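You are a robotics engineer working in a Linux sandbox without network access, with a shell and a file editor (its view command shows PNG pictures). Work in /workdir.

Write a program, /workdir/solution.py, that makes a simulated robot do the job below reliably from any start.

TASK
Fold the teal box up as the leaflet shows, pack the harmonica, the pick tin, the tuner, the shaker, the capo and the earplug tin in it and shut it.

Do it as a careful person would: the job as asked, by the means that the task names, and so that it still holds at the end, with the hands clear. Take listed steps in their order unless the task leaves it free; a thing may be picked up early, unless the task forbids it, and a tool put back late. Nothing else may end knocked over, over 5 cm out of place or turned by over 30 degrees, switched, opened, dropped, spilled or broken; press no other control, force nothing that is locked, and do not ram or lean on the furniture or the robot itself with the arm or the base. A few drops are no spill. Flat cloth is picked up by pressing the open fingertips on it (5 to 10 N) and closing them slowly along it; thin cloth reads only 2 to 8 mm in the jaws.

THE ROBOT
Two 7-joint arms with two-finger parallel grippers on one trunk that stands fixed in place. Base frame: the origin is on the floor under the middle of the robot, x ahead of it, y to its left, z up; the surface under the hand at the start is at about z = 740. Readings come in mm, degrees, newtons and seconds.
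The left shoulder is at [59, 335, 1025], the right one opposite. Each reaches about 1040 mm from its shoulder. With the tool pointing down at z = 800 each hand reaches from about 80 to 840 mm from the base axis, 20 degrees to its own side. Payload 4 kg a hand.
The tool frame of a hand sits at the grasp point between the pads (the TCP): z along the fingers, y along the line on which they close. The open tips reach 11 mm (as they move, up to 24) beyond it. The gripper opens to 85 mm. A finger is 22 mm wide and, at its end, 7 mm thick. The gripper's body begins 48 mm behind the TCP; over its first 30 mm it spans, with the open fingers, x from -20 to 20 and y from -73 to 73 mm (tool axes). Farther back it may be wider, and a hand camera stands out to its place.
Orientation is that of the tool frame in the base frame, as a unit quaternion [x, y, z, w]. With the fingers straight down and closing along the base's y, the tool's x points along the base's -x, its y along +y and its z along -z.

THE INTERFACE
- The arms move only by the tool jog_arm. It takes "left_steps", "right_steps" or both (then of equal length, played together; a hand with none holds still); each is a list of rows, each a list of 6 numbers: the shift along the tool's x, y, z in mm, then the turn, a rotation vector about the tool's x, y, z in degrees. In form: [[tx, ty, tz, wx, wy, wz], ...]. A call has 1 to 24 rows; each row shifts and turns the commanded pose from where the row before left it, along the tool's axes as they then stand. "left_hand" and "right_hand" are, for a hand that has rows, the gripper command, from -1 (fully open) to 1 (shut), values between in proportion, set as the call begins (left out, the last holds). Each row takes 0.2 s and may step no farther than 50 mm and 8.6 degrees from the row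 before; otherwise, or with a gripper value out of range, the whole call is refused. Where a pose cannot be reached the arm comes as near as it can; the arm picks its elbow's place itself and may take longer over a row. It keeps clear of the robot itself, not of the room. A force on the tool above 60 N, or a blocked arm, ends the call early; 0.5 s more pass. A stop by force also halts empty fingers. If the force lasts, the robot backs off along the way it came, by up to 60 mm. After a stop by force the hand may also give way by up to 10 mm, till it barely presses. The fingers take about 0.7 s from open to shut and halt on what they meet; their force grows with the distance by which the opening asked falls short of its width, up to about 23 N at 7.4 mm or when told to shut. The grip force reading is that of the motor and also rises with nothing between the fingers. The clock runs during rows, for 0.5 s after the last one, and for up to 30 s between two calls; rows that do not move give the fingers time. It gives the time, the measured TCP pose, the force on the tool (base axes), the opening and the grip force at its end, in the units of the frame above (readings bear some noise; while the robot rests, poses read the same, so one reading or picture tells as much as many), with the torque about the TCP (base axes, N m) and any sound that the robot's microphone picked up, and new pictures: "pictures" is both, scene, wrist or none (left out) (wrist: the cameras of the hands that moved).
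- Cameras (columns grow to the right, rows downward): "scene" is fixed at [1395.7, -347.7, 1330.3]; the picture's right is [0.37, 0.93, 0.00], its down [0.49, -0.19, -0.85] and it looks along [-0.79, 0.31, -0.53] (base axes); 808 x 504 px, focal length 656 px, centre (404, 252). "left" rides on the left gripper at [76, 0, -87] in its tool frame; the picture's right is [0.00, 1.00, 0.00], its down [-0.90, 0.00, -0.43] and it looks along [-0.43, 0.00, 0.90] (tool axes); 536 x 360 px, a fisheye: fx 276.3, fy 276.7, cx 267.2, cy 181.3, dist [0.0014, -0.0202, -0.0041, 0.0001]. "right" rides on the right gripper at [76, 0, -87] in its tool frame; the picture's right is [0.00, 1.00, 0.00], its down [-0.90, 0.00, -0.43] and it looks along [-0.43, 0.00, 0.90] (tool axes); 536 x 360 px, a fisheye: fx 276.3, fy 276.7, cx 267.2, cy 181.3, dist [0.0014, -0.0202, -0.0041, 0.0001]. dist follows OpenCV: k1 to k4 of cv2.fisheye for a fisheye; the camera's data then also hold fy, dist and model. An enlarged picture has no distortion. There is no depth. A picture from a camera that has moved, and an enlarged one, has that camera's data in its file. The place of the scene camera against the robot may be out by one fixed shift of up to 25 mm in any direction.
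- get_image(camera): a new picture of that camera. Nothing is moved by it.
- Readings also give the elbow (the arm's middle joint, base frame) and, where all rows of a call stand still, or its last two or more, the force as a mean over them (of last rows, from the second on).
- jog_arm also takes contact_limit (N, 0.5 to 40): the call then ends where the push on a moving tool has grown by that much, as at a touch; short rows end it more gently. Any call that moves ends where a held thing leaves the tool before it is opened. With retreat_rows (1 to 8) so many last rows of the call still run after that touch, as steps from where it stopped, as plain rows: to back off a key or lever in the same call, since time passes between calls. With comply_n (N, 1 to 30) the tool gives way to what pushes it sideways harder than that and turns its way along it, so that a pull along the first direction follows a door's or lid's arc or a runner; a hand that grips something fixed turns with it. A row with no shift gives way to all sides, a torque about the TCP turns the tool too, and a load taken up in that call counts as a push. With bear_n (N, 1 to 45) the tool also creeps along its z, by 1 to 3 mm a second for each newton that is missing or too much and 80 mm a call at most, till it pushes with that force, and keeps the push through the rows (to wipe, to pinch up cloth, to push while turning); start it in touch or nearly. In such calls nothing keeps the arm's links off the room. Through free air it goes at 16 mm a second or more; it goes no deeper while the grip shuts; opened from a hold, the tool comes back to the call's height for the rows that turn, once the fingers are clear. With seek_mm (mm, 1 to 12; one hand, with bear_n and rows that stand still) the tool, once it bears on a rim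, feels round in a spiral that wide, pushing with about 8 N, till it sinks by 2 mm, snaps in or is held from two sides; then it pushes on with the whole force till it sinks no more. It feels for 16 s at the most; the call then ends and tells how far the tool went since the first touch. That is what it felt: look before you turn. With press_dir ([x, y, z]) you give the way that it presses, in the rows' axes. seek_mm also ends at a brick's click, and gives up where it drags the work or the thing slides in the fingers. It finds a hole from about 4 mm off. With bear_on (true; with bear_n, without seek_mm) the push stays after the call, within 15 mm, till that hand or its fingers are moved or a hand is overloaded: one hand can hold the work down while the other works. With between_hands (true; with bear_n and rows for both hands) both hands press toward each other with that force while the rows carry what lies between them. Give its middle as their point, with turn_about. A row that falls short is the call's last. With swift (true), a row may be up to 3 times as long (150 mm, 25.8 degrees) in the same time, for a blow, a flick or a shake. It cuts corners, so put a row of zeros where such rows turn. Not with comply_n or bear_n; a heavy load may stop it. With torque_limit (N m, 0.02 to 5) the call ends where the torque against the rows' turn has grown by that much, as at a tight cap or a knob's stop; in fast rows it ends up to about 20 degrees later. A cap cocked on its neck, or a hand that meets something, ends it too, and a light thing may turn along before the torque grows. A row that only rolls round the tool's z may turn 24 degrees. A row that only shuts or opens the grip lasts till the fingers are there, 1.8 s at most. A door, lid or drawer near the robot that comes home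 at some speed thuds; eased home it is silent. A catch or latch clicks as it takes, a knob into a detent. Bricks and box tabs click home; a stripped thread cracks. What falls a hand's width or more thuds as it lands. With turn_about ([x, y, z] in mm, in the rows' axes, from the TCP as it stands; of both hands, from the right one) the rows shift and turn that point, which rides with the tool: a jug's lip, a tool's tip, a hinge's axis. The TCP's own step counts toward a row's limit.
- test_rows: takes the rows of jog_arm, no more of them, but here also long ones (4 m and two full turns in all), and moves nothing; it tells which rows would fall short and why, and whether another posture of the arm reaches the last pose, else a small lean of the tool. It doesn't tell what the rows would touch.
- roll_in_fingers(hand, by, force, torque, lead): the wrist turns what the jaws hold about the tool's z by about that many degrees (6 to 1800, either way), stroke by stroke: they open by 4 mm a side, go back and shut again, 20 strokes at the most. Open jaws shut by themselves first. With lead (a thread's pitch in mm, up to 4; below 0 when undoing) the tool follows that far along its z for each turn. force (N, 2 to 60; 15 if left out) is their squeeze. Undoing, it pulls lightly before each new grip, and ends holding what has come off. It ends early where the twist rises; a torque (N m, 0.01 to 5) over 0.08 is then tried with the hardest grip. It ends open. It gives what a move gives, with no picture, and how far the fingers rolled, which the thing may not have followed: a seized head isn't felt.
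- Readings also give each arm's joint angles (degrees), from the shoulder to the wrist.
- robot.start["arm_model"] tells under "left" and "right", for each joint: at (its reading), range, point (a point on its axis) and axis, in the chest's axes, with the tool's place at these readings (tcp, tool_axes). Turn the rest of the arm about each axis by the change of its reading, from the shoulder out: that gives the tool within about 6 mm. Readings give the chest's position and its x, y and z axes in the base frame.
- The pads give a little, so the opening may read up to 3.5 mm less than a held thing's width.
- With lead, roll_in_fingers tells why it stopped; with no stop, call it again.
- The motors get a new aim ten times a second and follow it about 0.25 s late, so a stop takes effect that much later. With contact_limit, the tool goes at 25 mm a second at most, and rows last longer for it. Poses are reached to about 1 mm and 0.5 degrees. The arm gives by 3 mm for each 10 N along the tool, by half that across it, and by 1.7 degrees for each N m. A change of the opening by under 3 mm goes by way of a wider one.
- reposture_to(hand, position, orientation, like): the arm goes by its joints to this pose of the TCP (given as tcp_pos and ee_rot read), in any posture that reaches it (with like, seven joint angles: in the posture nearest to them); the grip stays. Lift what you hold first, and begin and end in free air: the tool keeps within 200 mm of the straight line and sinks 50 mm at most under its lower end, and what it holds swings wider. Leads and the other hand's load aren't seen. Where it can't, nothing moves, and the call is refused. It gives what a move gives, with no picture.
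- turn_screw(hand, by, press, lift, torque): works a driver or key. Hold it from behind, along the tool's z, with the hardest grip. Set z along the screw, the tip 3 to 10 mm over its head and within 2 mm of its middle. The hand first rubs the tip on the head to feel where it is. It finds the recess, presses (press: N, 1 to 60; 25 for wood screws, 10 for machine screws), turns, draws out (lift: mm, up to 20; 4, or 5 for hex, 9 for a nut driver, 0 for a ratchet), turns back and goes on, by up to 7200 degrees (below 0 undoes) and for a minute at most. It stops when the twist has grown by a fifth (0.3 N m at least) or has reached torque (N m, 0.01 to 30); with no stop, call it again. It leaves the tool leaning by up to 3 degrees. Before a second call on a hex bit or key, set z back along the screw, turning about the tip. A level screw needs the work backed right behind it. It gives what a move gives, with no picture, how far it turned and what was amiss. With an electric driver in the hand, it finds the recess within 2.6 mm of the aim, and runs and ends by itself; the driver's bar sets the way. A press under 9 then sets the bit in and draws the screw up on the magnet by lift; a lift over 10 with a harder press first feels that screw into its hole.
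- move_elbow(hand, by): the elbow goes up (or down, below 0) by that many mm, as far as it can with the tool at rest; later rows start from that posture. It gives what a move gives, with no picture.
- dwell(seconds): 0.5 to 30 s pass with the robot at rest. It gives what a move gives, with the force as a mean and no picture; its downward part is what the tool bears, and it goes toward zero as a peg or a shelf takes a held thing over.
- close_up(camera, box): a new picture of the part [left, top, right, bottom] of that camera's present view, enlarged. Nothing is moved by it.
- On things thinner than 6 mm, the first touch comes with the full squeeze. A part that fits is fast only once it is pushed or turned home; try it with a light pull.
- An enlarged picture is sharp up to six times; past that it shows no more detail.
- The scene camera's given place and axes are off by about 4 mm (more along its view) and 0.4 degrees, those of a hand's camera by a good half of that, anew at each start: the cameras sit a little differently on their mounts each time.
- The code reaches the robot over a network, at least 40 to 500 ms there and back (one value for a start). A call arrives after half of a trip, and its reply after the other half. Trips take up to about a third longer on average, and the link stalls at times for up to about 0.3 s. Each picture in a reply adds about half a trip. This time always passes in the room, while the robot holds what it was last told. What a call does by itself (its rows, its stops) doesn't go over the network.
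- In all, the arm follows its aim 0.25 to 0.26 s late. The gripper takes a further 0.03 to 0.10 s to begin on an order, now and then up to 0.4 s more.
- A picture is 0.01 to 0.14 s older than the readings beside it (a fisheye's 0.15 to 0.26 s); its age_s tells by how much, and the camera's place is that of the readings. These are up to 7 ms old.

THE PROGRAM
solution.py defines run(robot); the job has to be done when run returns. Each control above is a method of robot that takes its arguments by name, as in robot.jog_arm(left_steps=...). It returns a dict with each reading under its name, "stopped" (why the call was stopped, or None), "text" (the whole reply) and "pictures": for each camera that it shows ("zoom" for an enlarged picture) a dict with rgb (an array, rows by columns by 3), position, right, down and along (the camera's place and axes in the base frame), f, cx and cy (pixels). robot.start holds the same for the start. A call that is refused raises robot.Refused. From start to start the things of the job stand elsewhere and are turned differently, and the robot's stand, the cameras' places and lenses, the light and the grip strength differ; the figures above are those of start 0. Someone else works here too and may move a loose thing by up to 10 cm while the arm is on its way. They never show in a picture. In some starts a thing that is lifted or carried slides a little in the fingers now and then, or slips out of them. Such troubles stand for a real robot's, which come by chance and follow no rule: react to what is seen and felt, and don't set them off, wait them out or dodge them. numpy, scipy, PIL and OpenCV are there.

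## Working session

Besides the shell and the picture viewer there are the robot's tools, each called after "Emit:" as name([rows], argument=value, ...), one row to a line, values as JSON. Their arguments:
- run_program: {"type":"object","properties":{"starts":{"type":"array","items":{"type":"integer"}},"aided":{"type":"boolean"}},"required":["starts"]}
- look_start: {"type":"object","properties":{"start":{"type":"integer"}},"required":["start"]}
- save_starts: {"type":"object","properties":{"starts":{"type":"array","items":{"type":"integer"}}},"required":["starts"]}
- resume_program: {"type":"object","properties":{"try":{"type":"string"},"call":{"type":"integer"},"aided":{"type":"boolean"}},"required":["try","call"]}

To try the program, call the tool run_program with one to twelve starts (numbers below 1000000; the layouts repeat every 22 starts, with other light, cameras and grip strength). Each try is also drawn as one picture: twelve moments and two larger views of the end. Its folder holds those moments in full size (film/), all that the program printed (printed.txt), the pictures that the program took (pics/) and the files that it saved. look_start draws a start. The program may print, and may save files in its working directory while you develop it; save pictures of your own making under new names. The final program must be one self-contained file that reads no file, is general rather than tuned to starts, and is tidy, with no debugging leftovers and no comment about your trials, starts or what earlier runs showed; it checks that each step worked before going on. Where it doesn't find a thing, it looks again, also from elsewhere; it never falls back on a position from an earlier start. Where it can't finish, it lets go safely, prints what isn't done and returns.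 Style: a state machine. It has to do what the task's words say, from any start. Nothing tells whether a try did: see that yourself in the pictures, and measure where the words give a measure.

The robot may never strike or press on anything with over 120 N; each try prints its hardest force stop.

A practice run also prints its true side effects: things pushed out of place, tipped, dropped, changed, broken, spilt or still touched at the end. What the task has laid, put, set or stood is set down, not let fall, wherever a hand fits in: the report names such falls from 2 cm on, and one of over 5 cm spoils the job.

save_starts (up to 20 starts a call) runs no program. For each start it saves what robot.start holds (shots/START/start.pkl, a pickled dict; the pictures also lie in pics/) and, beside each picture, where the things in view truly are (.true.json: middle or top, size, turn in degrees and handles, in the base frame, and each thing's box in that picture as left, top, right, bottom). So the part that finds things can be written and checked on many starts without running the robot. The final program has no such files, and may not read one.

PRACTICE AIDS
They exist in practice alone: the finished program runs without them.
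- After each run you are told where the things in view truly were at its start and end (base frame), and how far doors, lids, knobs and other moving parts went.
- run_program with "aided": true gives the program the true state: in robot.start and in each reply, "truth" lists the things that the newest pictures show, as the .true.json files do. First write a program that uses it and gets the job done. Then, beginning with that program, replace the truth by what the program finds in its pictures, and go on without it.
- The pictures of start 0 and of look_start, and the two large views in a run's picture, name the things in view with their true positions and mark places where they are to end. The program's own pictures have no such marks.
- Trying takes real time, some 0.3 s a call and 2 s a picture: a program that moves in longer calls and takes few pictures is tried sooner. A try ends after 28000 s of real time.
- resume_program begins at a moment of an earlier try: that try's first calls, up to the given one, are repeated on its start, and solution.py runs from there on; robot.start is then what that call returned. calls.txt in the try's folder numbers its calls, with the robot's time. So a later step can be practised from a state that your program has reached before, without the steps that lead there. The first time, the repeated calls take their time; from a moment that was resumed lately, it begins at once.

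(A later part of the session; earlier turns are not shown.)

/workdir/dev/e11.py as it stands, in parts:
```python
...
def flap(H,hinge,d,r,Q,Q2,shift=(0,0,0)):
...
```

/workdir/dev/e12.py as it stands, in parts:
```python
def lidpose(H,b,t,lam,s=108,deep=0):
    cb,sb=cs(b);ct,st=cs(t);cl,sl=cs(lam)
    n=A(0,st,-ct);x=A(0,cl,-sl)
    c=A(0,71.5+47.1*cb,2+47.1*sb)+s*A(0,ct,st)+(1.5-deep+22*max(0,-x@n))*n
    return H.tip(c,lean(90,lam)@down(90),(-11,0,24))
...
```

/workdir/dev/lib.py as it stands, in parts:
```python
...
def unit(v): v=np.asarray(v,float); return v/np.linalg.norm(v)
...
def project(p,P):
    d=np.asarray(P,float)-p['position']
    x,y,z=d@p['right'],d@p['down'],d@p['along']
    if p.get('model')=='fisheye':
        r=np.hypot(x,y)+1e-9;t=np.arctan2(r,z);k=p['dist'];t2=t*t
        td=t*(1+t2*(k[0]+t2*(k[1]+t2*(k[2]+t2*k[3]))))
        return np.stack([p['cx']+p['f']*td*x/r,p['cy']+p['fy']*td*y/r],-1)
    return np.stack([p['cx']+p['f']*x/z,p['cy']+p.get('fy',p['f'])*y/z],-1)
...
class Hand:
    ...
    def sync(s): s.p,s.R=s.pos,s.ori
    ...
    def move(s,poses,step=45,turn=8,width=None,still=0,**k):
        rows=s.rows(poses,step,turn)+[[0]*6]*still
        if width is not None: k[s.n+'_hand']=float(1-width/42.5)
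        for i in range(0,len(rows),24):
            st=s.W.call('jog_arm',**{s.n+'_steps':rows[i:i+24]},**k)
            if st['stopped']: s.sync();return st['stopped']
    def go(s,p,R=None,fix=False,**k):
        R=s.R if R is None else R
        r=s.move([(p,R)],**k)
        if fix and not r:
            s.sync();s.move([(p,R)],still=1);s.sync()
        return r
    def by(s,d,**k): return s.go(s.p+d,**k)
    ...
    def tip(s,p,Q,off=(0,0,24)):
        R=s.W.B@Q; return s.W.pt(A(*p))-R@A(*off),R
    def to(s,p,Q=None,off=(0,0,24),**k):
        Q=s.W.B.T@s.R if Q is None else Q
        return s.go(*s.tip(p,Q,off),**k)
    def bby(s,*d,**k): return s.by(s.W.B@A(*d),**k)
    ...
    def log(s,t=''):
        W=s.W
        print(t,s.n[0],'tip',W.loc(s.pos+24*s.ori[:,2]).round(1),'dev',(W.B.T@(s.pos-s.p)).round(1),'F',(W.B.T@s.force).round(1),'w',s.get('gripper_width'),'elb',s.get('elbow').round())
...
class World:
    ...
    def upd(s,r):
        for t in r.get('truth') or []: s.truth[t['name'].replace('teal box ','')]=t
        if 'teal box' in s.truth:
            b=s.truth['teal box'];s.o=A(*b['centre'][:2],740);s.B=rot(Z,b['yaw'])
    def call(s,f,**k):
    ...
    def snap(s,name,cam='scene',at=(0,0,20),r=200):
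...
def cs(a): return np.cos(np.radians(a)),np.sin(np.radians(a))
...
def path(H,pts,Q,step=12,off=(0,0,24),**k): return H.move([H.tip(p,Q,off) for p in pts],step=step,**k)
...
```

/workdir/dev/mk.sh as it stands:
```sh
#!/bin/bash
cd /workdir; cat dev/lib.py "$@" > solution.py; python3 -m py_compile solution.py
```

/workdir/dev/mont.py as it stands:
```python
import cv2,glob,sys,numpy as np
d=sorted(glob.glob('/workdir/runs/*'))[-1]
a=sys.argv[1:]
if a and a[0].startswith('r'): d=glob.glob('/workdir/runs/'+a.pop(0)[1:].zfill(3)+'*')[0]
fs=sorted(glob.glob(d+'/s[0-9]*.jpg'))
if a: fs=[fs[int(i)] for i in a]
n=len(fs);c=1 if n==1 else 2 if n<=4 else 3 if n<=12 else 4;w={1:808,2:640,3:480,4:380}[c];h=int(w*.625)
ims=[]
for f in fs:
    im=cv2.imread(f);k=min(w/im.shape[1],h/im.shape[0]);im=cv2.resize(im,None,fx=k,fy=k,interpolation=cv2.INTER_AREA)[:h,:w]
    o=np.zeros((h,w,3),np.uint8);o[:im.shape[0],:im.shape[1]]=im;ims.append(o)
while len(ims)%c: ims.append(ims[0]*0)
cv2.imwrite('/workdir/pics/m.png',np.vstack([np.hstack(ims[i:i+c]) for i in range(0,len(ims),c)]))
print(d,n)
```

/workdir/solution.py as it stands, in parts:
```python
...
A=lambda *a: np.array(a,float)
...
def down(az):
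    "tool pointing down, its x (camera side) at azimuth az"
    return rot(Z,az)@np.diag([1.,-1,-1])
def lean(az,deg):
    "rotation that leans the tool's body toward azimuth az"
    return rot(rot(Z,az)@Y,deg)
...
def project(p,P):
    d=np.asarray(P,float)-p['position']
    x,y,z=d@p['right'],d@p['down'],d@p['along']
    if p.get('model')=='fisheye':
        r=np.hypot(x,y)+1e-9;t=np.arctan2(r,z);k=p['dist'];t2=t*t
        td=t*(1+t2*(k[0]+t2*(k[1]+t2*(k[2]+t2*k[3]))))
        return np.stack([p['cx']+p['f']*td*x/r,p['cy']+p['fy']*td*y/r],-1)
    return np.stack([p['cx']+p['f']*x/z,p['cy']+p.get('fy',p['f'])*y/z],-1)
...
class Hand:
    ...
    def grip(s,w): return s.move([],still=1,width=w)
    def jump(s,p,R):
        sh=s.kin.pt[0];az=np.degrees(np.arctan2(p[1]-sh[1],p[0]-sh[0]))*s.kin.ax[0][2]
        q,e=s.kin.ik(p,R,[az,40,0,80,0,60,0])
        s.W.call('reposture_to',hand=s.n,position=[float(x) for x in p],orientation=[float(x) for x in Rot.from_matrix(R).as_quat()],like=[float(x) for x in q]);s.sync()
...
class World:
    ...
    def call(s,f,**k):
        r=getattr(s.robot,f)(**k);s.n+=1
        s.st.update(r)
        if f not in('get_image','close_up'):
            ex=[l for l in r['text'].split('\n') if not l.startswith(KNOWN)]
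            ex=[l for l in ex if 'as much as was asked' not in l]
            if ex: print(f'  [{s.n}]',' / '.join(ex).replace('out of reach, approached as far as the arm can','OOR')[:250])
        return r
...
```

Emit:
resume_program(try="024_start19", call=235, aided=true)

```text
start 19: the program ran to its end; ended at 439 s after 37 calls; force stops 0; side effects: fan box lid is still touched; fan box flap is still touched; picture: runs/025_start19/film.png
truly, at the start (base frame, mm): teal box middle [569.0, -30.0, 741.0], turned -14.0 degrees; harmonica middle [315.0, -121.0, 750.0], turned -10.0 degrees; teal box inside top [569.0, -28.0, 743.0], turned -14.0 degrees; pick tin middle [335.0, 191.0, 748.0], turned 82.0 degrees; tuner middle [329.0, 73.0, 751.0], turned -8.0 degrees; shaker middle [753.0, -117.0, 750.0], turned 168.0 degrees; capo middle [846.0, -171.0, 749.0], turned -92.0 degrees; earplug tin middle [778.0, -187.0, 749.0], turned 123.0 degrees; teal box left lid wing middle [507.0, 179.0, 741.0], turned to 0.0 degrees (shut 90.0, open 0.0); leaflet middle [565.0, 384.0, 873.0], turned 0.0 degrees; teal box inner wall middle [533.0, -174.0, 741.0], turned to 0.0 degrees (shut 90.0, open 0.0); teal box wall top middle [540.0, -148.0, 741.0], turned to -0.0 degrees (shut 90.0, open 0.0); teal box left back ear middle [475.0, 91.0, 741.0], turned to 0.0 degrees (shut 90.0, open 0.0); teal box lid middle [613.0, 150.0, 741.0], turned to -0.0 degrees (shut 90.0, open 0.0); teal box front wall middle [546.0, -122.0, 741.0], turned to -0.0 degrees (shut 90.0, open 0.0); teal box lid flap middle [634.0, 233.0, 741.0], turned to 0.0 degrees (shut 90.0, open 0.0)
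truly, at the end (base frame, mm): teal box middle [523.0, -228.0, 741.0], turned -5.0 degrees; harmonica middle [315.0, -121.0, 750.0], turned -10.0 degrees; teal box inside top [523.0, -227.0, 743.0], turned -5.0 degrees; pick tin middle [335.0, 191.0, 748.0], turned 82.0 degrees; tuner middle [329.0, 73.0, 751.0], turned -8.0 degrees; shaker middle [753.0, -117.0, 750.0], turned 168.0 degrees; capo middle [846.0, -171.0, 749.0], turned -92.0 degrees; earplug tin middle [778.0, -187.0, 749.0], turned 123.0 degrees; teal box lid flap middle [527.0, -223.0, 907.0], turned to -28.4 degrees (shut 90.0, open 0.0); teal box lid middle [530.0, -173.0, 841.0], turned to 86.1 degrees (shut 90.0, open 0.0); teal box wall top middle [517.0, -305.0, 770.0], turned to 90.0 degrees (shut 90.0, open 0.0); teal box left lid wing middle [439.0, -180.0, 833.0], turned to 98.7 degrees (shut 90.0, open 0.0); teal box right lid wing middle [616.0, -195.0, 829.0], turned to 102.5 degrees (shut 90.0, open 0.0); teal box back wall middle [531.0, -143.0, 775.0], turned to 33.6 degrees (shut 90.0, open 0.0); teal box left back ear middle [447.0, -181.0, 777.0], turned to 140.6 degrees (shut 90.0, open 0.0); teal box inner wall middle [517.0, -296.0, 749.0], turned to 89.2 degrees (shut 90.0, open 0.0)
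truly, parts that move: teal box left lid wing turns from 90 (shut) to 0 (open) degrees: 0 at the start, 0 to 129.9 on the way, 98.7 at the end; teal box inner wall turns from 90 (shut) to 0 (open) degrees: 0 at the start, 0 to 89.2 on the way, 89.2 at the end; teal box wall top turns from 90 (shut) to 0 (open) degrees: -0 at the start, -0 to 90.1 on the way, 90 at the end; teal box left back ear turns from 90 (shut) to 0 (open) degrees: 0 at the start, 0 to 140.6 on the way, 140.6 at the end; teal box lid turns from 90 (shut) to 0 (open) degrees: -0 at the start, -0 to 127.7 on the way, 86.1 at the end; teal box front wall turns from 90 (shut) to 0 (open) degrees: -0 at the start, -0 to 90.1 on the way, 89.4 at the end; teal box lid flap turns from 90 (shut) to 0 (open) degrees: 0 at the start, -78.4 to 97.2 on the way, -28.4 at the end; teal box back wall turns from 90 (shut) to 0 (open) degrees: -0.1 at the start, -0.2 to 65.9 on the way, 33.6 at the end
9.6, 'rfe': 89.6, 'l': 54.2, 'rlw': 96.7}
 l tip [  0.1 131.7  30. ] dev [ 0.1 -3.8 -0.8] F [0.3 2.  3.5] w 0.1 elb [ 375.  274. 1299.]
#13 80 [540.0, -61.0, 741.0] -6.0 0 {'wt': 90.1, 'l': 92.9, 'fw': 89.5, 'iw': 89.0, 'lfe': 89.6, 'rfe': 89.6, 'lf': -78.4}
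 l tip [-1.2 44.9 78.5] dev [-1.3 -3.9 -1.9] F [-0.5  1.4  0.8] w 0.1 elb [ 315.  181. 1323.]
#15 135 [541.0, -61.0, 742.0] -6.0 0 {'l': 81.2, 'wt': 90.1, 'fw': 90.1, 'iw': 89.0, 'lfe': 89.7, 'bw': 65.9, 'rfe': 89.7, 'lf': -28.5}
#18 Roff [540.0, -66.0, 741.0] -6.0 0 {'l': 84.6, 'wt': 90.0, 'bw': 60.0, 'lf': -28.4, 'fw': 89.4, 'llw': 102.5, 'rlw': 109.2, 'iw': 89.1}
 l tip [-0.8  9.6 73.4] dev [-0.9 -3.1 -1.5] F [0.5 0.4 1.9] w 0.1 elb [ 318.  160. 1312.]
#20 158 [535.0, -109.0, 741.0] -6.0 0 {'l': 92.6, 'wt': 90.0, 'lf': -28.4, 'bw': 55.1, 'fw': 89.4, 'iw': 89.1, 'rlw': 107.9, 'llw': 100.7}
 r tip [ -0.5 -81.6  76.1] dev [-0.4 -0.  -0.4] F [ 0.5 -0.1 -0.3] w 0.0 elb [ 321. -338. 1356.]
#22 push [536.0, -109.0, 741.0] -6.0 0 {'l': 92.6, 'wt': 90.0, 'fw': 89.4, 'iw': 89.1, 'lf': -28.4, 'bw': 54.7, 'rlw': 107.9, 'llw': 100.7}
 r tip [ -0.4 -65.3  67.2] dev [-0.3  0.3 -0.3] F [-0.4  0.6  0.7] w 0.0 elb [ 325. -332. 1350.]
 l tip [-1.1 53.1 73.6] dev [-0.7 -2.7 -1.3] F [-0.5  0.6  1.2] w 0.1 elb [ 318.  160. 1312.]
#24 push2 [536.0, -109.0, 741.0] -6.0 0 {'l': 92.6, 'wt': 90.0, 'fw': 89.4, 'iw': 89.1, 'lf': -28.4, 'bw': 54.6, 'rfe': 89.6, 'lfe': 89.6}
 r tip [  0.1 -69.8  59. ] dev [ 0.2 -0.3  0.5] F [ 0.7 -0.7 -0.6] w 0.0 elb [ 331. -339. 1341.]
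 l tip [-0.6  3.4 64. ] dev [-0.7 -2.6 -1.1] F [-0.4  1.4  3.7] w 0.1 elb [ 315.  130. 1295.]
#26 in [531.0, -154.0, 741.0] -6.0 0 {'l': 102.3, 'lf': -35.2, 'wt': 90.0, 'iw': 89.1, 'fw': 89.4, 'bw': 53.9, 'rfe': 89.6, 'lfe': 89.6}
 l tip [ 2.4  2.3 56. ] dev [2.4 2.6 1.6] F [-0.1  8.5  6. ] w 0.1 elb [ 317.  100. 1270.]
#29 180 [528.0, -196.0, 741.0] -7.0 0 {'lf': -44.1, 'l': 120.0, 'wt': 90.0, 'iw': 89.1, 'bw': 39.6, 'fw': 89.4, 'rlw': 104.4, 'lfe': 89.6}
 l tip [ 9.1 11.3 58.8] dev [ 8.8 13.3 12.5] F [-3.  26.6 23.3] w 0.1 elb [ 312.   79. 1249.]
#31 press [529.0, -213.0, 741.0] -9.0 0 {'lf': -45.6, 'l': 127.4, 'wt': 90.0, 'iw': 89.1, 'fw': 89.4, 'bw': 31.8, 'rlw': 106.9, 'lfe': 89.6}
#35 rel [523.0, -228.0, 741.0] -5.0 14 {'lf': -28.4, 'l': 86.1, 'wt': 90.0, 'llw': 98.7, 'rlw': 102.5, 'bw': 33.7, 'lbe': 140.6, 'iw': 89.1}
#37 end [523.0, -228.0, 741.0] -5.0 14 {'lf': -28.4, 'l': 86.1, 'wt': 90.0, 'llw': 98.7, 'rlw': 102.5, 'bw': 33.6, 'lbe': 140.6, 'iw': 89.2}
```

```bash
cd /workdir && python3 dev/mont.py; head -12 runs/025*/printed.txt
```

```text
/workdir/runs/025_start19 12
bear l tip [ -0.1 264.    1.9] dev [-0.2 -5.8  0.4] F [-0.3  8.5  2.5] w 0.1 elb [ 350.  197. 1299.]
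lifted l tip [  0.6 208.1 109.6] dev [  0.5 -10.    2.1] F [0.9 6.3 4.4] w 0.1 elb [ 295.  181. 1339.]
#11 lift [540.0, -61.0, 741.0] -6.0 0 {'lf': 36.6, 'wt': 90.1, 'fw': 89.4, 'iw': 89.0, 'lfe': 89.6, 'rfe': 89.6, 'l': 54.2, 'rlw': 96.7}
 l tip [  0.1 131.7  30. ] dev [ 0.1 -3.8 -0.8] F [0.3 2.  3.5] w 0.1 elb [ 375.  274. 1299.]
#13 80 [540.0, -61.0, 741.0] -6.0 0 {'wt': 90.1, 'l': 92.9, 'fw': 89.5, 'iw': 89.0, 'lfe': 89.6, 'rfe': 89.6, 'lf': -78.4}
 l tip [-1.2 44.9 78.5] dev [-1.3 -3.9 -1.9] F [-0.5  1.4  0.8] w 0.1 elb [ 315.  181. 1323.]
#15 135 [541.0, -61.0, 742.0] -6.0 0 {'l': 81.2, 'wt': 90.1, 'fw': 90.1, 'iw': 89.0, 'lfe': 89.7, 'bw': 65.9, 'rfe': 89.7, 'lf': -28.5}
#18 Roff [540.0, -66.0, 741.0] -6.0 0 {'l': 84.6, 'wt': 90.0, 'bw': 60.0, 'lf': -28.4, 'fw': 89.4, 'llw': 102.5, 'rlw': 109.2, 'iw': 89.1}
 l tip [-0.8  9.6 73.4] dev [-0.9 -3.1 -1.5] F [0.5 0.4 1.9] w 0.1 elb [ 318.  160. 1312.]
#20 158 [535.0, -109.0, 741.0] -6.0 0 {'l': 92.6, 'wt': 90.0, 'lf': -28.4, 'bw': 55.1, 'fw': 89.4, 'iw': 89.1, 'rlw': 107.9, 'llw': 100.7}
 r tip [ -0.5 -81.6  76.1] dev [-0.4 -0.  -0.4] F [ 0.5 -0.1 -0.3] w 0.0 elb [ 321. -338. 1356.]
#22 push [536.0, -109.0, 741.0] -6.0 0 {'l': 92.6, 'wt': 90.0, 'fw': 89.4, 'iw': 89.1, 'lf': -28.4, 'bw': 54.7, 'rlw': 107.9, 'llw': 100.7}
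```

View /workdir/pics/m.png

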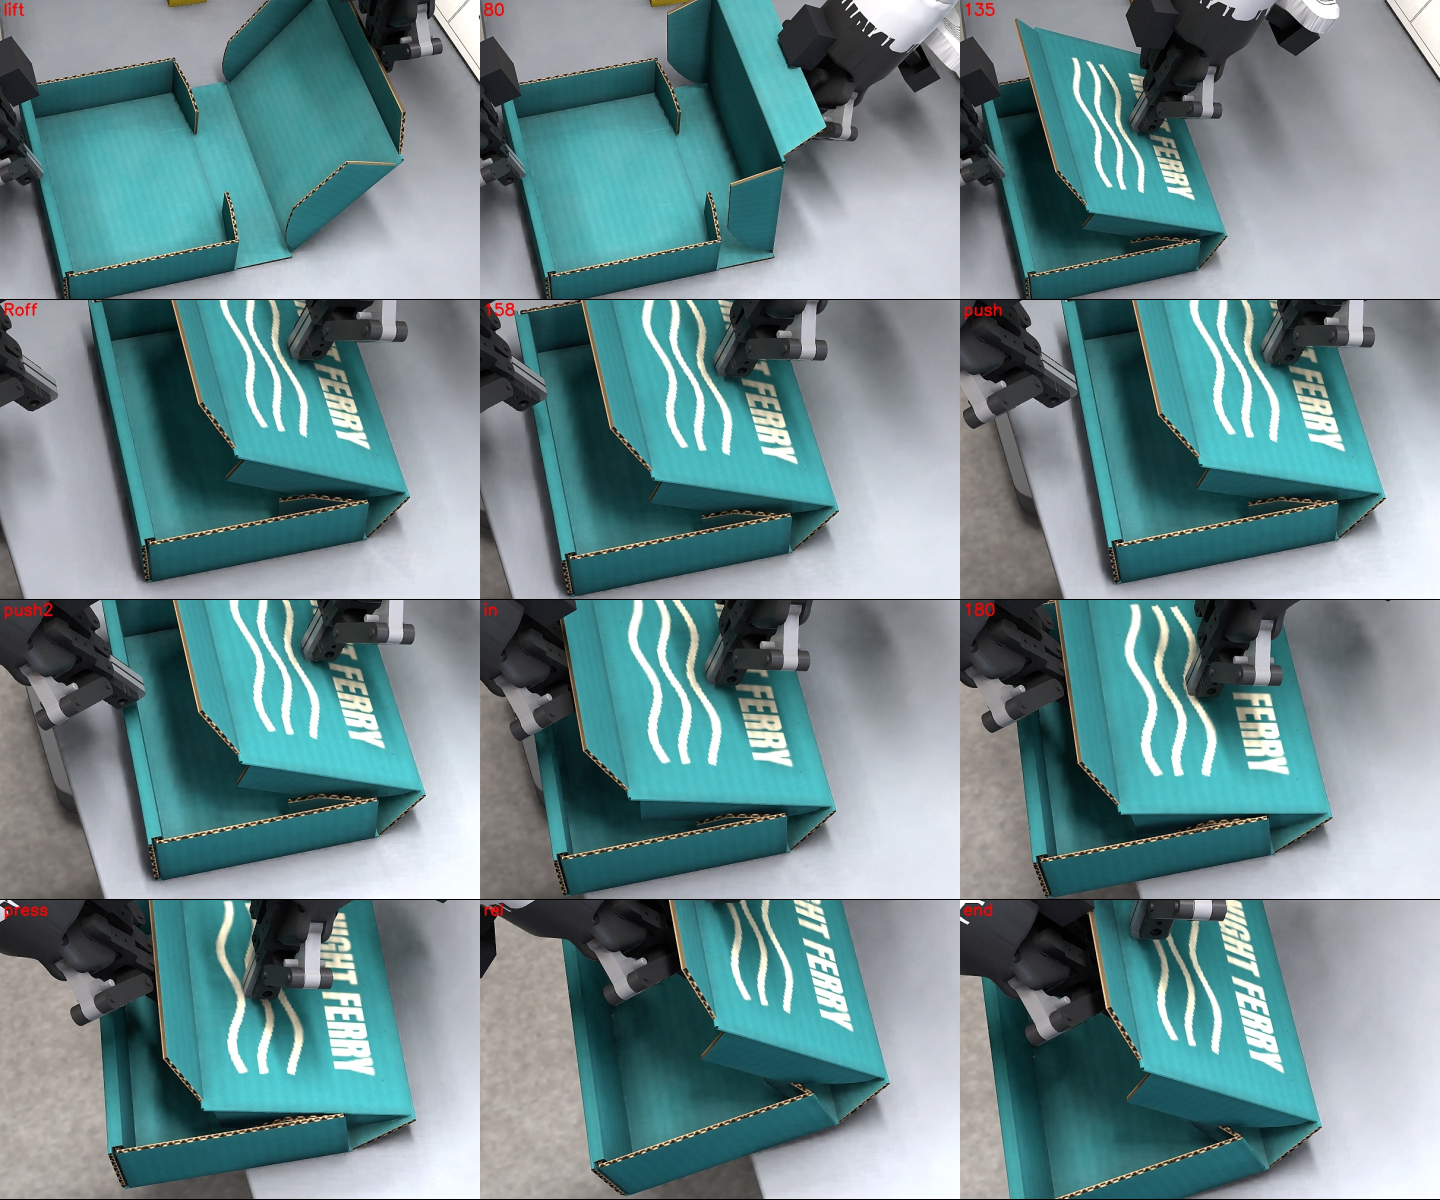

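```bash
cd /workdir && cat > dev/e16.py <<'E'
def run(robot):
    W=World(robot);L,R=W.L,W.R
    R.grip(0)
    L.jump(A(520,130,1080),lean(90,64)@down(90))
    P=A(520,-280,900);out=[]
    for az,g in ((0,0),(90,0),(90,45)):
        R.jump(P,down(az));R.grip(g);R.grip(g)
        p=W.call('get_image',camera='left')['pictures']['left']
        x,y=project(p,P+110*Z);h=95
        z=W.call('close_up',camera='left',box=[int(x-h),int(max(0,y-h)),int(x+h),int(min(360,y+h))])['pictures']['zoom']
        out.append((z,R.pos,R.ori))
    pickle.dump(out,open('g.pkl','wb'))
E
dev/mk.sh dev/e16.py; sed -i 's/L.jump(A(520,130,1080),lean(90,64)@down(90))/L.jump(A(520,60,960),lean(90,50)@down(90))/' solution.py
```

```text
(no output)
```

Emit:
run_program(starts=[19,3,7,12], aided=true)

```text
start 19: the program ran to its end; ended at 34 s after 17 calls; force stops 0; side effects: none; picture: runs/026_start19/film.png
truly, at the start (base frame, mm): teal box middle [569.0, -30.0, 741.0], turned -14.0 degrees; harmonica middle [315.0, -121.0, 750.0], turned -10.0 degrees; teal box inside top [569.0, -28.0, 743.0], turned -14.0 degrees; pick tin middle [335.0, 191.0, 748.0], turned 82.0 degrees; tuner middle [329.0, 73.0, 751.0], turned -8.0 degrees; shaker middle [753.0, -117.0, 750.0], turned 168.0 degrees; capo middle [846.0, -171.0, 749.0], turned -92.0 degrees; earplug tin middle [778.0, -187.0, 749.0], turned 123.0 degrees; teal box left lid wing middle [507.0, 179.0, 741.0], turned to 0.0 degrees (shut 90.0, open 0.0); leaflet middle [565.0, 384.0, 873.0], turned 0.0 degrees; teal box inner wall middle [533.0, -174.0, 741.0], turned to 0.0 degrees (shut 90.0, open 0.0); teal box wall top middle [540.0, -148.0, 741.0], turned to -0.0 degrees (shut 90.0, open 0.0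); teal box left back ear middle [475.0, 91.0, 741.0], turned to 0.0 degrees (shut 90.0, open 0.0); teal box lid middle [613.0, 150.0, 741.0], turned to -0.0 degrees (shut 90.0, open 0.0); teal box front wall middle [546.0, -122.0, 741.0], turned to -0.0 degrees (shut 90.0, open 0.0); teal box lid flap middle [634.0, 233.0, 741.0], turned to 0.0 degrees (shut 90.0, open 0.0)
truly, at the end (base frame, mm): teal box middle [569.0, -30.0, 741.0], turned -14.0 degrees; harmonica middle [315.0, -121.0, 750.0], turned -10.0 degrees; teal box inside top [569.0, -28.0, 743.0], turned -14.0 degrees; pick tin middle [335.0, 191.0, 748.0], turned 82.0 degrees; tuner middle [329.0, 73.0, 751.0], turned -8.0 degrees; shaker middle [753.0, -117.0, 750.0], turned 168.0 degrees; capo middle [846.0, -171.0, 749.0], turned -92.0 degrees; earplug tin middle [778.0, -187.0, 749.0], turned 123.0 degrees; teal box inner wall middle [533.0, -174.0, 741.0], turned to 0.0 degrees (shut 90.0, open 0.0); teal box wall top middle [540.0, -148.0, 741.0], turned to -0.0 degrees (shut 90.0, open 0.0); teal box front wall middle [546.0, -122.0, 741.0], turned to -0.0 degrees (shut 90.0, open 0.0); teal box left back ear middle [475.0, 91.0, 741.0], turned to 0.0 degrees (shut 90.0, open 0.0); teal box back wall middle [592.0, 63.0, 741.0], turned to -0.0 degrees (shut 90.0, open 0.0); teal box left side middle [452.0, -1.0, 741.0], turned to 0.0 degrees (shut 90.0, open 0.0); teal box right front ear middle [662.0, -153.0, 741.0], turned to -0.0 degrees (shut 90.0, open 0.0); teal box left lid wing middle [507.0, 179.0, 741.0], turned to 0.0 degrees (shut 90.0, open 0.0)
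truly, parts that move: teal box left lid wing turns from 90 (shut) to 0 (open) degrees: 0 at the start, 0 to 0 on the way, 0 at the end; teal box inner wall turns from 90 (shut) to 0 (open) degrees: 0 at the start, 0 to 0 on the way, 0 at the end; teal box wall top turns from 90 (shut) to 0 (open) degrees: -0 at the start, -0 to -0 on the way, -0 at the end; teal box left back ear turns from 90 (shut) to 0 (open) degrees: 0 at the start, 0 to 0 on the way, 0 at the end; teal box lid turns from 90 (shut) to 0 (open) degrees: -0 at the start, -0 to -0 on the way, -0 at the end; teal box front wall turns from 90 (shut) to 0 (open) degrees: -0 at the start, -0 to -0 on the way, -0 at the end; teal box lid flap turns from 90 (shut) to 0 (open) degrees: 0 at the start, 0 to 0 on the way, 0 at the end; teal box back wall turns from 90 (shut) to 0 (open) degrees: -0 at the start, -0 to -0 on the way, -0 at the end

start 3: the program ran to its end; ended at 33 s after 17 calls; force stops 0; side effects: none; picture: runs/026_start3/film.png
truly, at the start (base frame, mm): teal box middle [594.0, -55.0, 741.0], turned -14.0 degrees; harmonica middle [343.0, -80.0, 750.0], turned 135.0 degrees; teal box inside top [595.0, -53.0, 743.0], turned -14.0 degrees; pick tin middle [391.0, 25.0, 748.0], turned -138.0 degrees; tuner middle [378.0, 120.0, 751.0], turned 79.0 degrees; shaker middle [864.0, 106.0, 750.0], turned 10.0 degrees; capo middle [838.0, 27.0, 749.0], turned -81.0 degrees; earplug tin middle [806.0, -180.0, 749.0], turned -169.0 degrees; teal box left lid wing middle [532.0, 154.0, 741.0], turned to 0.0 degrees (shut 90.0, open 0.0); teal box left back ear middle [500.0, 65.0, 741.0], turned to 0.0 degrees (shut 90.0, open 0.0); leaflet middle [576.0, 389.0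, 873.0], turned -1.0 degrees; teal box lid middle [638.0, 125.0, 741.0], turned to -0.0 degrees (shut 90.0, open 0.0); teal box inner wall middle [559.0, -199.0, 741.0], turned to -0.0 degrees (shut 90.0, open 0.0); teal box lid flap middle [658.0, 208.0, 741.0], turned to 0.0 degrees (shut 90.0, open 0.0); teal box wall top middle [566.0, -174.0, 741.0], turned to -0.0 degrees (shut 90.0, open 0.0); teal box back wall middle [617.0, 38.0, 741.0], turned to -0.0 degrees (shut 90.0, open 0.0)
truly, at the end (base frame, mm): teal box middle [594.0, -55.0, 741.0], turned -14.0 degrees; harmonica middle [343.0, -80.0, 750.0], turned 135.0 degrees; teal box inside top [595.0, -53.0, 743.0], turned -14.0 degrees; pick tin middle [391.0, 25.0, 748.0], turned -138.0 degrees; tuner middle [378.0, 120.0, 751.0], turned 79.0 degrees; shaker middle [864.0, 106.0, 750.0], turned 10.0 degrees; capo middle [838.0, 27.0, 749.0], turned -81.0 degrees; earplug tin middle [806.0, -180.0, 749.0], turned -169.0 degrees; teal box inner wall middle [559.0, -199.0, 741.0], turned to -0.0 degrees (shut 90.0, open 0.0); teal box wall top middle [566.0, -174.0, 741.0], turned to -0.0 degrees (shut 90.0, open 0.0); teal box front wall middle [572.0, -147.0, 741.0], turned to -0.0 degrees (shut 90.0, open 0.0); teal box left back ear middle [500.0, 65.0, 741.0], turned to 0.0 degrees (shut 90.0, open 0.0); teal box left front ear middle [455.0, -121.0, 741.0], turned to -0.0 degrees (shut 90.0, open 0.0); teal box left lid wing middle [532.0, 154.0, 741.0], turned to 0.0 degrees (shut 90.0, open 0.0); teal box left side middle [478.0, -27.0, 741.0], turned to 0.0 degrees (shut 90.0, open 0.0); teal box back wall middle [617.0, 38.0, 741.0], turned to -0.0 degrees (shut 90.0, open 0.0)
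truly, parts that move: teal box left lid wing turns from 90 (shut) to 0 (open) degrees: 0 at the start, 0 to 0 on the way, 0 at the end; teal box left back ear turns from 90 (shut) to 0 (open) degrees: 0 at the start, 0 to 0 on the way, 0 at the end; teal box lid turns from 90 (shut) to 0 (open) degrees: -0 at the start, -0 to -0 on the way, -0 at the end; teal box inner wall turns from 90 (shut) to 0 (open) degrees: -0 at the start, -0 to -0 on the way, -0 at the end; teal box lid flap turns from 90 (shut) to 0 (open) degrees: 0 at the start, 0 to 0 on the way, 0 at the end; teal box wall top turns from 90 (shut) to 0 (open) degrees: -0 at the start, -0 to -0 on the way, -0 at the end; teal box back wall turns from 90 (shut) to 0 (open) degrees: -0 at the start, -0 to -0 on the way, -0 at the end; teal box left side turns from 90 (shut) to 0 (open) degrees: 0 at the start, 0 to 0 on the way, 0 at the end

start 7: the program ran to its end; ended at 34 s after 17 calls; force stops 0; side effects: none; picture: runs/026_start7/film.png
truly, at the start (base frame, mm): teal box middle [606.0, -48.0, 741.0], turned 10.0 degrees; harmonica middle [377.0, -132.0, 750.0], turned -39.0 degrees; teal box inside top [606.0, -46.0, 743.0], turned 10.0 degrees; pick tin middle [355.0, 126.0, 748.0], turned -100.0 degrees; tuner middle [299.0, -27.0, 751.0], turned 55.0 degrees; shaker middle [840.0, 68.0, 750.0], turned 45.0 degrees; capo middle [856.0, -121.0, 749.0], turned -28.0 degrees; earplug tin middle [909.0, 146.0, 749.0], turned 32.0 degrees; teal box left front ear middle [505.0, -165.0, 741.0], turned to -0.0 degrees (shut 90.0, open 0.0); teal box inner wall middle [632.0, -194.0, 741.0], turned to -0.0 degrees (shut 90.0, open 0.0); teal box wall top middle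 [627.0, -168.0, 741.0], turned to -0.0 degrees (shut 90.0, open 0.0); teal box front wall middle [622.0, -142.0, 741.0], turned to -0.0 degrees (shut 90.0, open 0.0); teal box left side middle [488.0, -69.0, 741.0], turned to 0.0 degrees (shut 90.0, open 0.0); teal box lid flap middle [559.0, 219.0, 741.0], turned to 0.0 degrees (shut 90.0, open 0.0); teal box lid middle [574.0, 135.0, 741.0], turned to -0.0 degrees (shut 90.0, open 0.0); teal box left lid wing middle [465.0, 119.0, 741.0], turned to 0.0 degrees (shut 90.0, open 0.0)
truly, at the end (base frame, mm): teal box middle [606.0, -48.0, 741.0], turned 10.0 degrees; harmonica middle [377.0, -132.0, 750.0], turned -39.0 degrees; teal box inside top [606.0, -46.0, 743.0], turned 10.0 degrees; pick tin middle [355.0, 126.0, 748.0], turned -100.0 degrees; tuner middle [299.0, -27.0, 751.0], turned 55.0 degrees; shaker middle [840.0, 68.0, 750.0], turned 45.0 degrees; capo middle [856.0, -121.0, 749.0], turned -28.0 degrees; earplug tin middle [909.0, 146.0, 749.0], turned 32.0 degrees; teal box left front ear middle [505.0, -165.0, 741.0], turned to -0.0 degrees (shut 90.0, open 0.0); teal box inner wall middle [632.0, -194.0, 741.0], turned to -0.0 degrees (shut 90.0, open 0.0); teal box wall top middle [627.0, -168.0, 741.0], turned to -0.0 degrees (shut 90.0, open 0.0); teal box left back ear middle [471.0, 25.0, 741.0], turned to 0.0 degrees (shut 90.0, open 0.0); teal box back wall middle [590.0, 46.0, 741.0], turned to -0.0 degrees (shut 90.0, open 0.0); teal box left lid wing middle [465.0, 119.0, 741.0], turned to 0.0 degrees (shut 90.0, open 0.0); teal box front wall middle [622.0, -142.0, 741.0], turned to -0.0 degrees (shut 90.0, open 0.0); teal box lid middle [574.0, 135.0, 741.0], turned to -0.0 degrees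 (shut 90.0, open 0.0)
truly, parts that move: teal box left front ear turns from 90 (shut) to 0 (open) degrees: -0 at the start, -0 to -0 on the way, -0 at the end; teal box inner wall turns from 90 (shut) to 0 (open) degrees: -0 at the start, -0 to -0 on the way, -0 at the end; teal box wall top turns from 90 (shut) to 0 (open) degrees: -0 at the start, -0 to -0 on the way, -0 at the end; teal box front wall turns from 90 (shut) to 0 (open) degrees: -0 at the start, -0 to -0 on the way, -0 at the end; teal box left side turns from 90 (shut) to 0 (open) degrees: 0 at the start, 0 to 0 on the way, 0 at the end; teal box lid flap turns from 90 (shut) to 0 (open) degrees: 0 at the start, 0 to 0 on the way, 0 at the end; teal box lid turns from 90 (shut) to 0 (open) degrees: -0 at the start, -0 to -0 on the way, -0 at the end; teal box left lid wing turns from 90 (shut) to 0 (open) degrees: 0 at the start, 0 to 0 on the way, 0 at the end

start 12: the program ran to its end; ended at 27 s after 17 calls; force stops 0; side effects: none; picture: runs/026_start12/film.png
truly, at the start (base frame, mm): teal box middle [637.0, 41.0, 741.0], turned -15.0 degrees; harmonica middle [390.0, 99.0, 750.0], turned -14.0 degrees; teal box inside top [638.0, 43.0, 743.0], turned -15.0 degrees; pick tin middle [342.0, 205.0, 748.0], turned -10.0 degrees; tuner middle [362.0, 1.0, 751.0], turned -19.0 degrees; shaker middle [961.0, -7.0, 750.0], turned 65.0 degrees; capo middle [909.0, 290.0, 749.0], turned -81.0 degrees; earplug tin middle [852.0, 55.0, 749.0], turned 93.0 degrees; leaflet middle [627.0, 495.0, 873.0], turned 0.0 degrees; teal box left lid wing middle [581.0, 252.0, 741.0], turned to 0.0 degrees (shut 90.0, open 0.0); teal box left front ear middle [496.0, -21.0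, 741.0], turned to -0.0 degrees (shut 90.0, open 0.0); teal box inner wall middle [598.0, -102.0, 741.0], turned to -0.0 degrees (shut 90.0, open 0.0); teal box wall top middle [605.0, -76.0, 741.0], turned to -0.0 degrees (shut 90.0, open 0.0); teal box left back ear middle [547.0, 164.0, 741.0], turned to 0.0 degrees (shut 90.0, open 0.0); teal box front wall middle [612.0, -50.0, 741.0], turned to -0.0 degrees (shut 90.0, open 0.0); teal box lid flap middle [709.0, 303.0, 741.0], turned to 0.0 degrees (shut 90.0, open 0.0)
truly, at the end (base frame, mm): teal box middle [637.0, 41.0, 741.0], turned -15.0 degrees; harmonica middle [390.0, 99.0, 750.0], turned -14.0 degrees; teal box inside top [638.0, 43.0, 743.0], turned -15.0 degrees; pick tin middle [342.0, 205.0, 748.0], turned -10.0 degrees; tuner middle [362.0, 1.0, 751.0], turned -19.0 degrees; shaker middle [961.0, -7.0, 750.0], turned 65.0 degrees; capo middle [909.0, 290.0, 749.0], turned -81.0 degrees; earplug tin middle [852.0, 55.0, 749.0], turned 93.0 degrees; teal box left side middle [521.0, 73.0, 741.0], turned to 0.0 degrees (shut 90.0, open 0.0); teal box left front ear middle [496.0, -21.0, 741.0], turned to -0.0 degrees (shut 90.0, open 0.0); teal box left back ear middle [547.0, 164.0, 741.0], turned to 0.0 degrees (shut 90.0, open 0.0); teal box inner wall middle [598.0, -102.0, 741.0], turned to -0.0 degrees (shut 90.0, open 0.0); teal box front wall middle [612.0, -50.0, 741.0], turned to -0.0 degrees (shut 90.0, open 0.0); teal box back wall middle [663.0, 133.0, 741.0], turned to -0.0 degrees (shut 90.0, open 0.0); teal box wall top middle [605.0, -76.0, 741.0], turned to -0.0 degrees (shut 90.0, open 0.0); teal box left lid wing middle [581.0, 252.0, 741.0], turned to 0.0 degrees (shut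 90.0, open 0.0)
truly, parts that move: teal box left lid wing turns from 90 (shut) to 0 (open) degrees: 0 at the start, 0 to 0 on the way, 0 at the end; teal box left front ear turns from 90 (shut) to 0 (open) degrees: -0 at the start, -0 to -0 on the way, -0 at the end; teal box inner wall turns from 90 (shut) to 0 (open) degrees: -0 at the start, -0 to -0 on the way, -0 at the end; teal box wall top turns from 90 (shut) to 0 (open) degrees: -0 at the start, -0 to -0 on the way, -0 at the end; teal box left back ear turns from 90 (shut) to 0 (open) degrees: 0 at the start, 0 to 0 on the way, 0 at the end; teal box front wall turns from 90 (shut) to 0 (open) degrees: -0 at the start, -0 to -0 on the way, -0 at the end; teal box lid flap turns from 90 (shut) to 0 (open) degrees: 0 at the start, 0 to 0 on the way, 0 at the end; teal box left side turns from 90 (shut) to 0 (open) degrees: 0 at the start, 0 to 0 on the way, 0 at the end
```

```bash
cd /workdir; ls -ld --time-style=full-iso runs/02[6-9]*/{g.pkl,film.png}; python3 - <<'E'
import pickle,glob,cv2,numpy as np,sys
sys.path.insert(0,'dev');from lib import *
o=pickle.load(open(glob.glob('runs/026*/g.pkl')[0],'rb'));ims=[]
for z,p,R in o:
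    a,b=np.meshgrid(np.arange(-110,110,.5),np.arange(260,-40,-.5))
    P=p+a[...,None]*X+b[...,None]*Z
    m=project(z,P).astype(np.float32);im=cv2.remap(z['rgb'][:,:,::-1],m[...,0],m[...,1],1)
    im=(255*(im/255.)**.5).astype(np.uint8)
    for x in range(-100,101,20): cv2.line(im,((x+110)*2,0),((x+110)*2,600),(0,255,255),1);cv2.putText(im,str(x),((x+110)*2-12,595),0,.35,(0,0,255))
    for y in range(-20,260,20): cv2.line(im,(0,(260-y)*2),(440,(260-y)*2),(0,255,255),1);cv2.putText(im,str(y),(0,(260-y)*2),0,.35,(0,0,255))
    ims.append(im)
cv2.imwrite('pics/m.png',np.hstack(ims));print(z['position'],p)
E
```

```text
-rw-r--r-- 1 agent agent 1131951 1970-01-01 00:00:00.000000000 +0000 runs/026_start12/film.png
-rw-r--r-- 1 agent agent 2587388 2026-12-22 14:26:52.530019517 +0000 runs/026_start12/g.pkl
-rw-r--r-- 1 agent agent 1092902 1970-01-01 00:00:00.000000000 +0000 runs/026_start19/film.png
-rw-r--r-- 1 agent agent 2587388 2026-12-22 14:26:51.149874971 +0000 runs/026_start19/g.pkl
-rw-r--r-- 1 agent agent 1170869 1970-01-01 00:00:00.000000000 +0000 runs/026_start3/film.png
-rw-r--r-- 1 agent agent 2587388 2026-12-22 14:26:52.583583437 +0000 runs/026_start3/g.pkl
-rw-r--r-- 1 agent agent 1075220 1970-01-01 00:00:00.000000000 +0000 runs/026_start7/film.png
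-rw-r--r-- 1 agent agent 2587388 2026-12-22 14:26:33.281769624 +0000 runs/026_start7/g.pkl
[520.3 175.6 959. ] [ 519.9 -280.1  899.8]
```

View /workdir/pics/m.png

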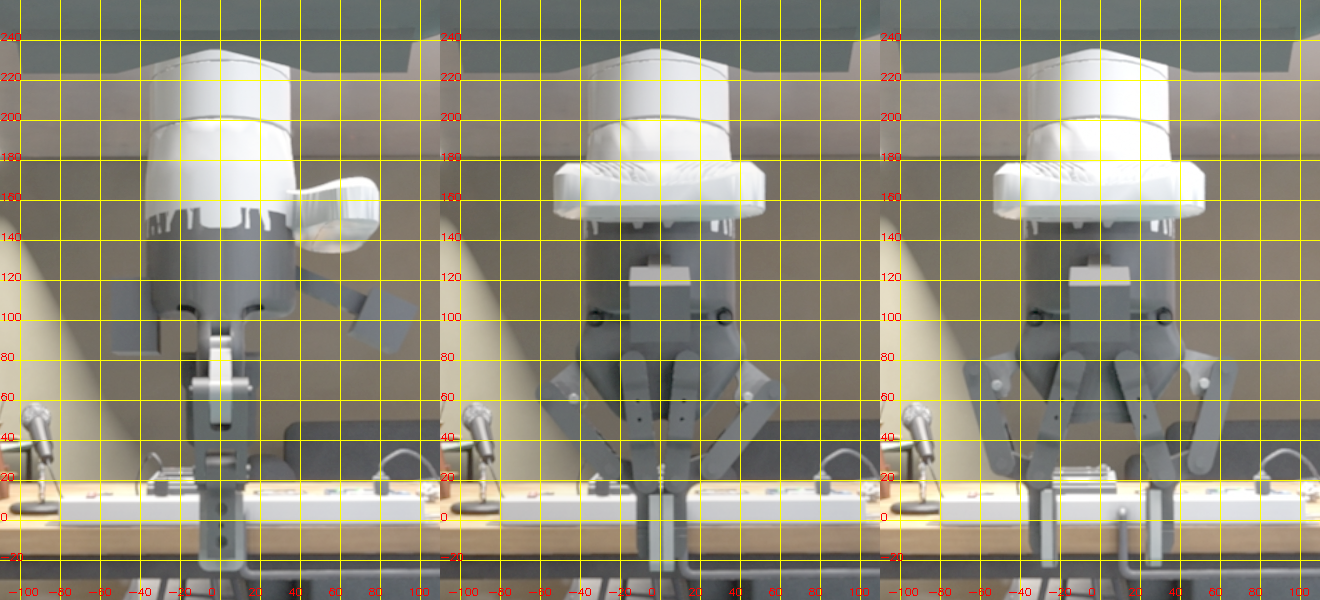

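```bash
cd /workdir
python3 - <<'E'
s=open('dev/lib.py').read()
s=s.replace("        if 'teal box' in s.truth:\n","        if 'teal box' in s.truth and getattr(s,'track',1):\n")
open('dev/lib.py','w').write(s)
s=open('dev/e12.py').read().split('def run')[0]
s+='''def run(robot):
    W=World(robot);L,R=W.L,W.R;W.track=0
    sn=lambda n:W.snap(n,at=(0,100,80),r=210)
    def fp(t):
        a=min(25,t);c,s=cs(t)
        return L.tip((0,71.5+179.8*c,2+179.8*s),lean(-90,a)@down(0),(0,0,24+11))
    L.to((0,264,80),down(0),width=52);L.to((0,264,13),fix=True)
    L.go(*fp(0),width=0,step=4,still=3);L.log('pinch')
    L.move([fp(t) for t in np.linspace(4,48,9)]);L.log();sn('48')
    L.move([fp(t) for t in np.linspace(54,93,8)],still=12);L.log();sn('93');W.call('dwell',seconds=2)
    L.move([fp(t) for t in np.linspace(85,50,6)]);L.log();sn('50')
    L.grip(45);L.by(-45*L.R[:,2]);sn('rel')
    L.to((0,225,200),down(45),width=0);L.to((0,215,140),lean(90,15)@down(90))
    L.go(*lidpose(L,46,46,25,92,deep=-15));L.log();sn('behind')
    for seg in ([(52,54,90,25),(70,75,80,25),(84,92,72,25)],[(86,94,22,25)],[(90,110,21,25),(90,135,19,25)]):
        L.move([lidpose(L,b,t,lam,s) for b,t,s,lam in seg],step=10,turn=5);L.log();sn(str(seg[-1][1]))
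    sn=lambda n:W.snap(n,at=(30,0,70),r=150)
    Q=lean(-90,30)@down(-90);off=(-11,0,24)
    R.sync();R.bby(-4,-8,18,step=6);R.sync();R.to((0,-110,95),Q,off);sn('Roff')
    L.move([lidpose(L,90,158,22,17)],step=3,turn=5);L.log();sn('158')
    d=unit(-Z+.33*unit((A(59,335,0)-L.p)*A(1,1,0)))
    L.move([],still=6,bear_n=20,bear_on=True,press_dir=list(L.R.T@d));L.log('anchor');L.sync();sn('anchor')
    path(R,[(0,-92,92),(0,-72,86)],Q,off=off,step=6);R.log();sn('push')
    path(R,[(0,-56,74)],Q,off=off,step=4);R.log();L.log();sn('push2')
    path(R,[(0,-58,62)],Q,off=off,step=4);R.log();L.log();sn('in')
'''
open('dev/e17.py','w').write(s)
E
dev/mk.sh dev/e17.py
```

```text
(no output)
```

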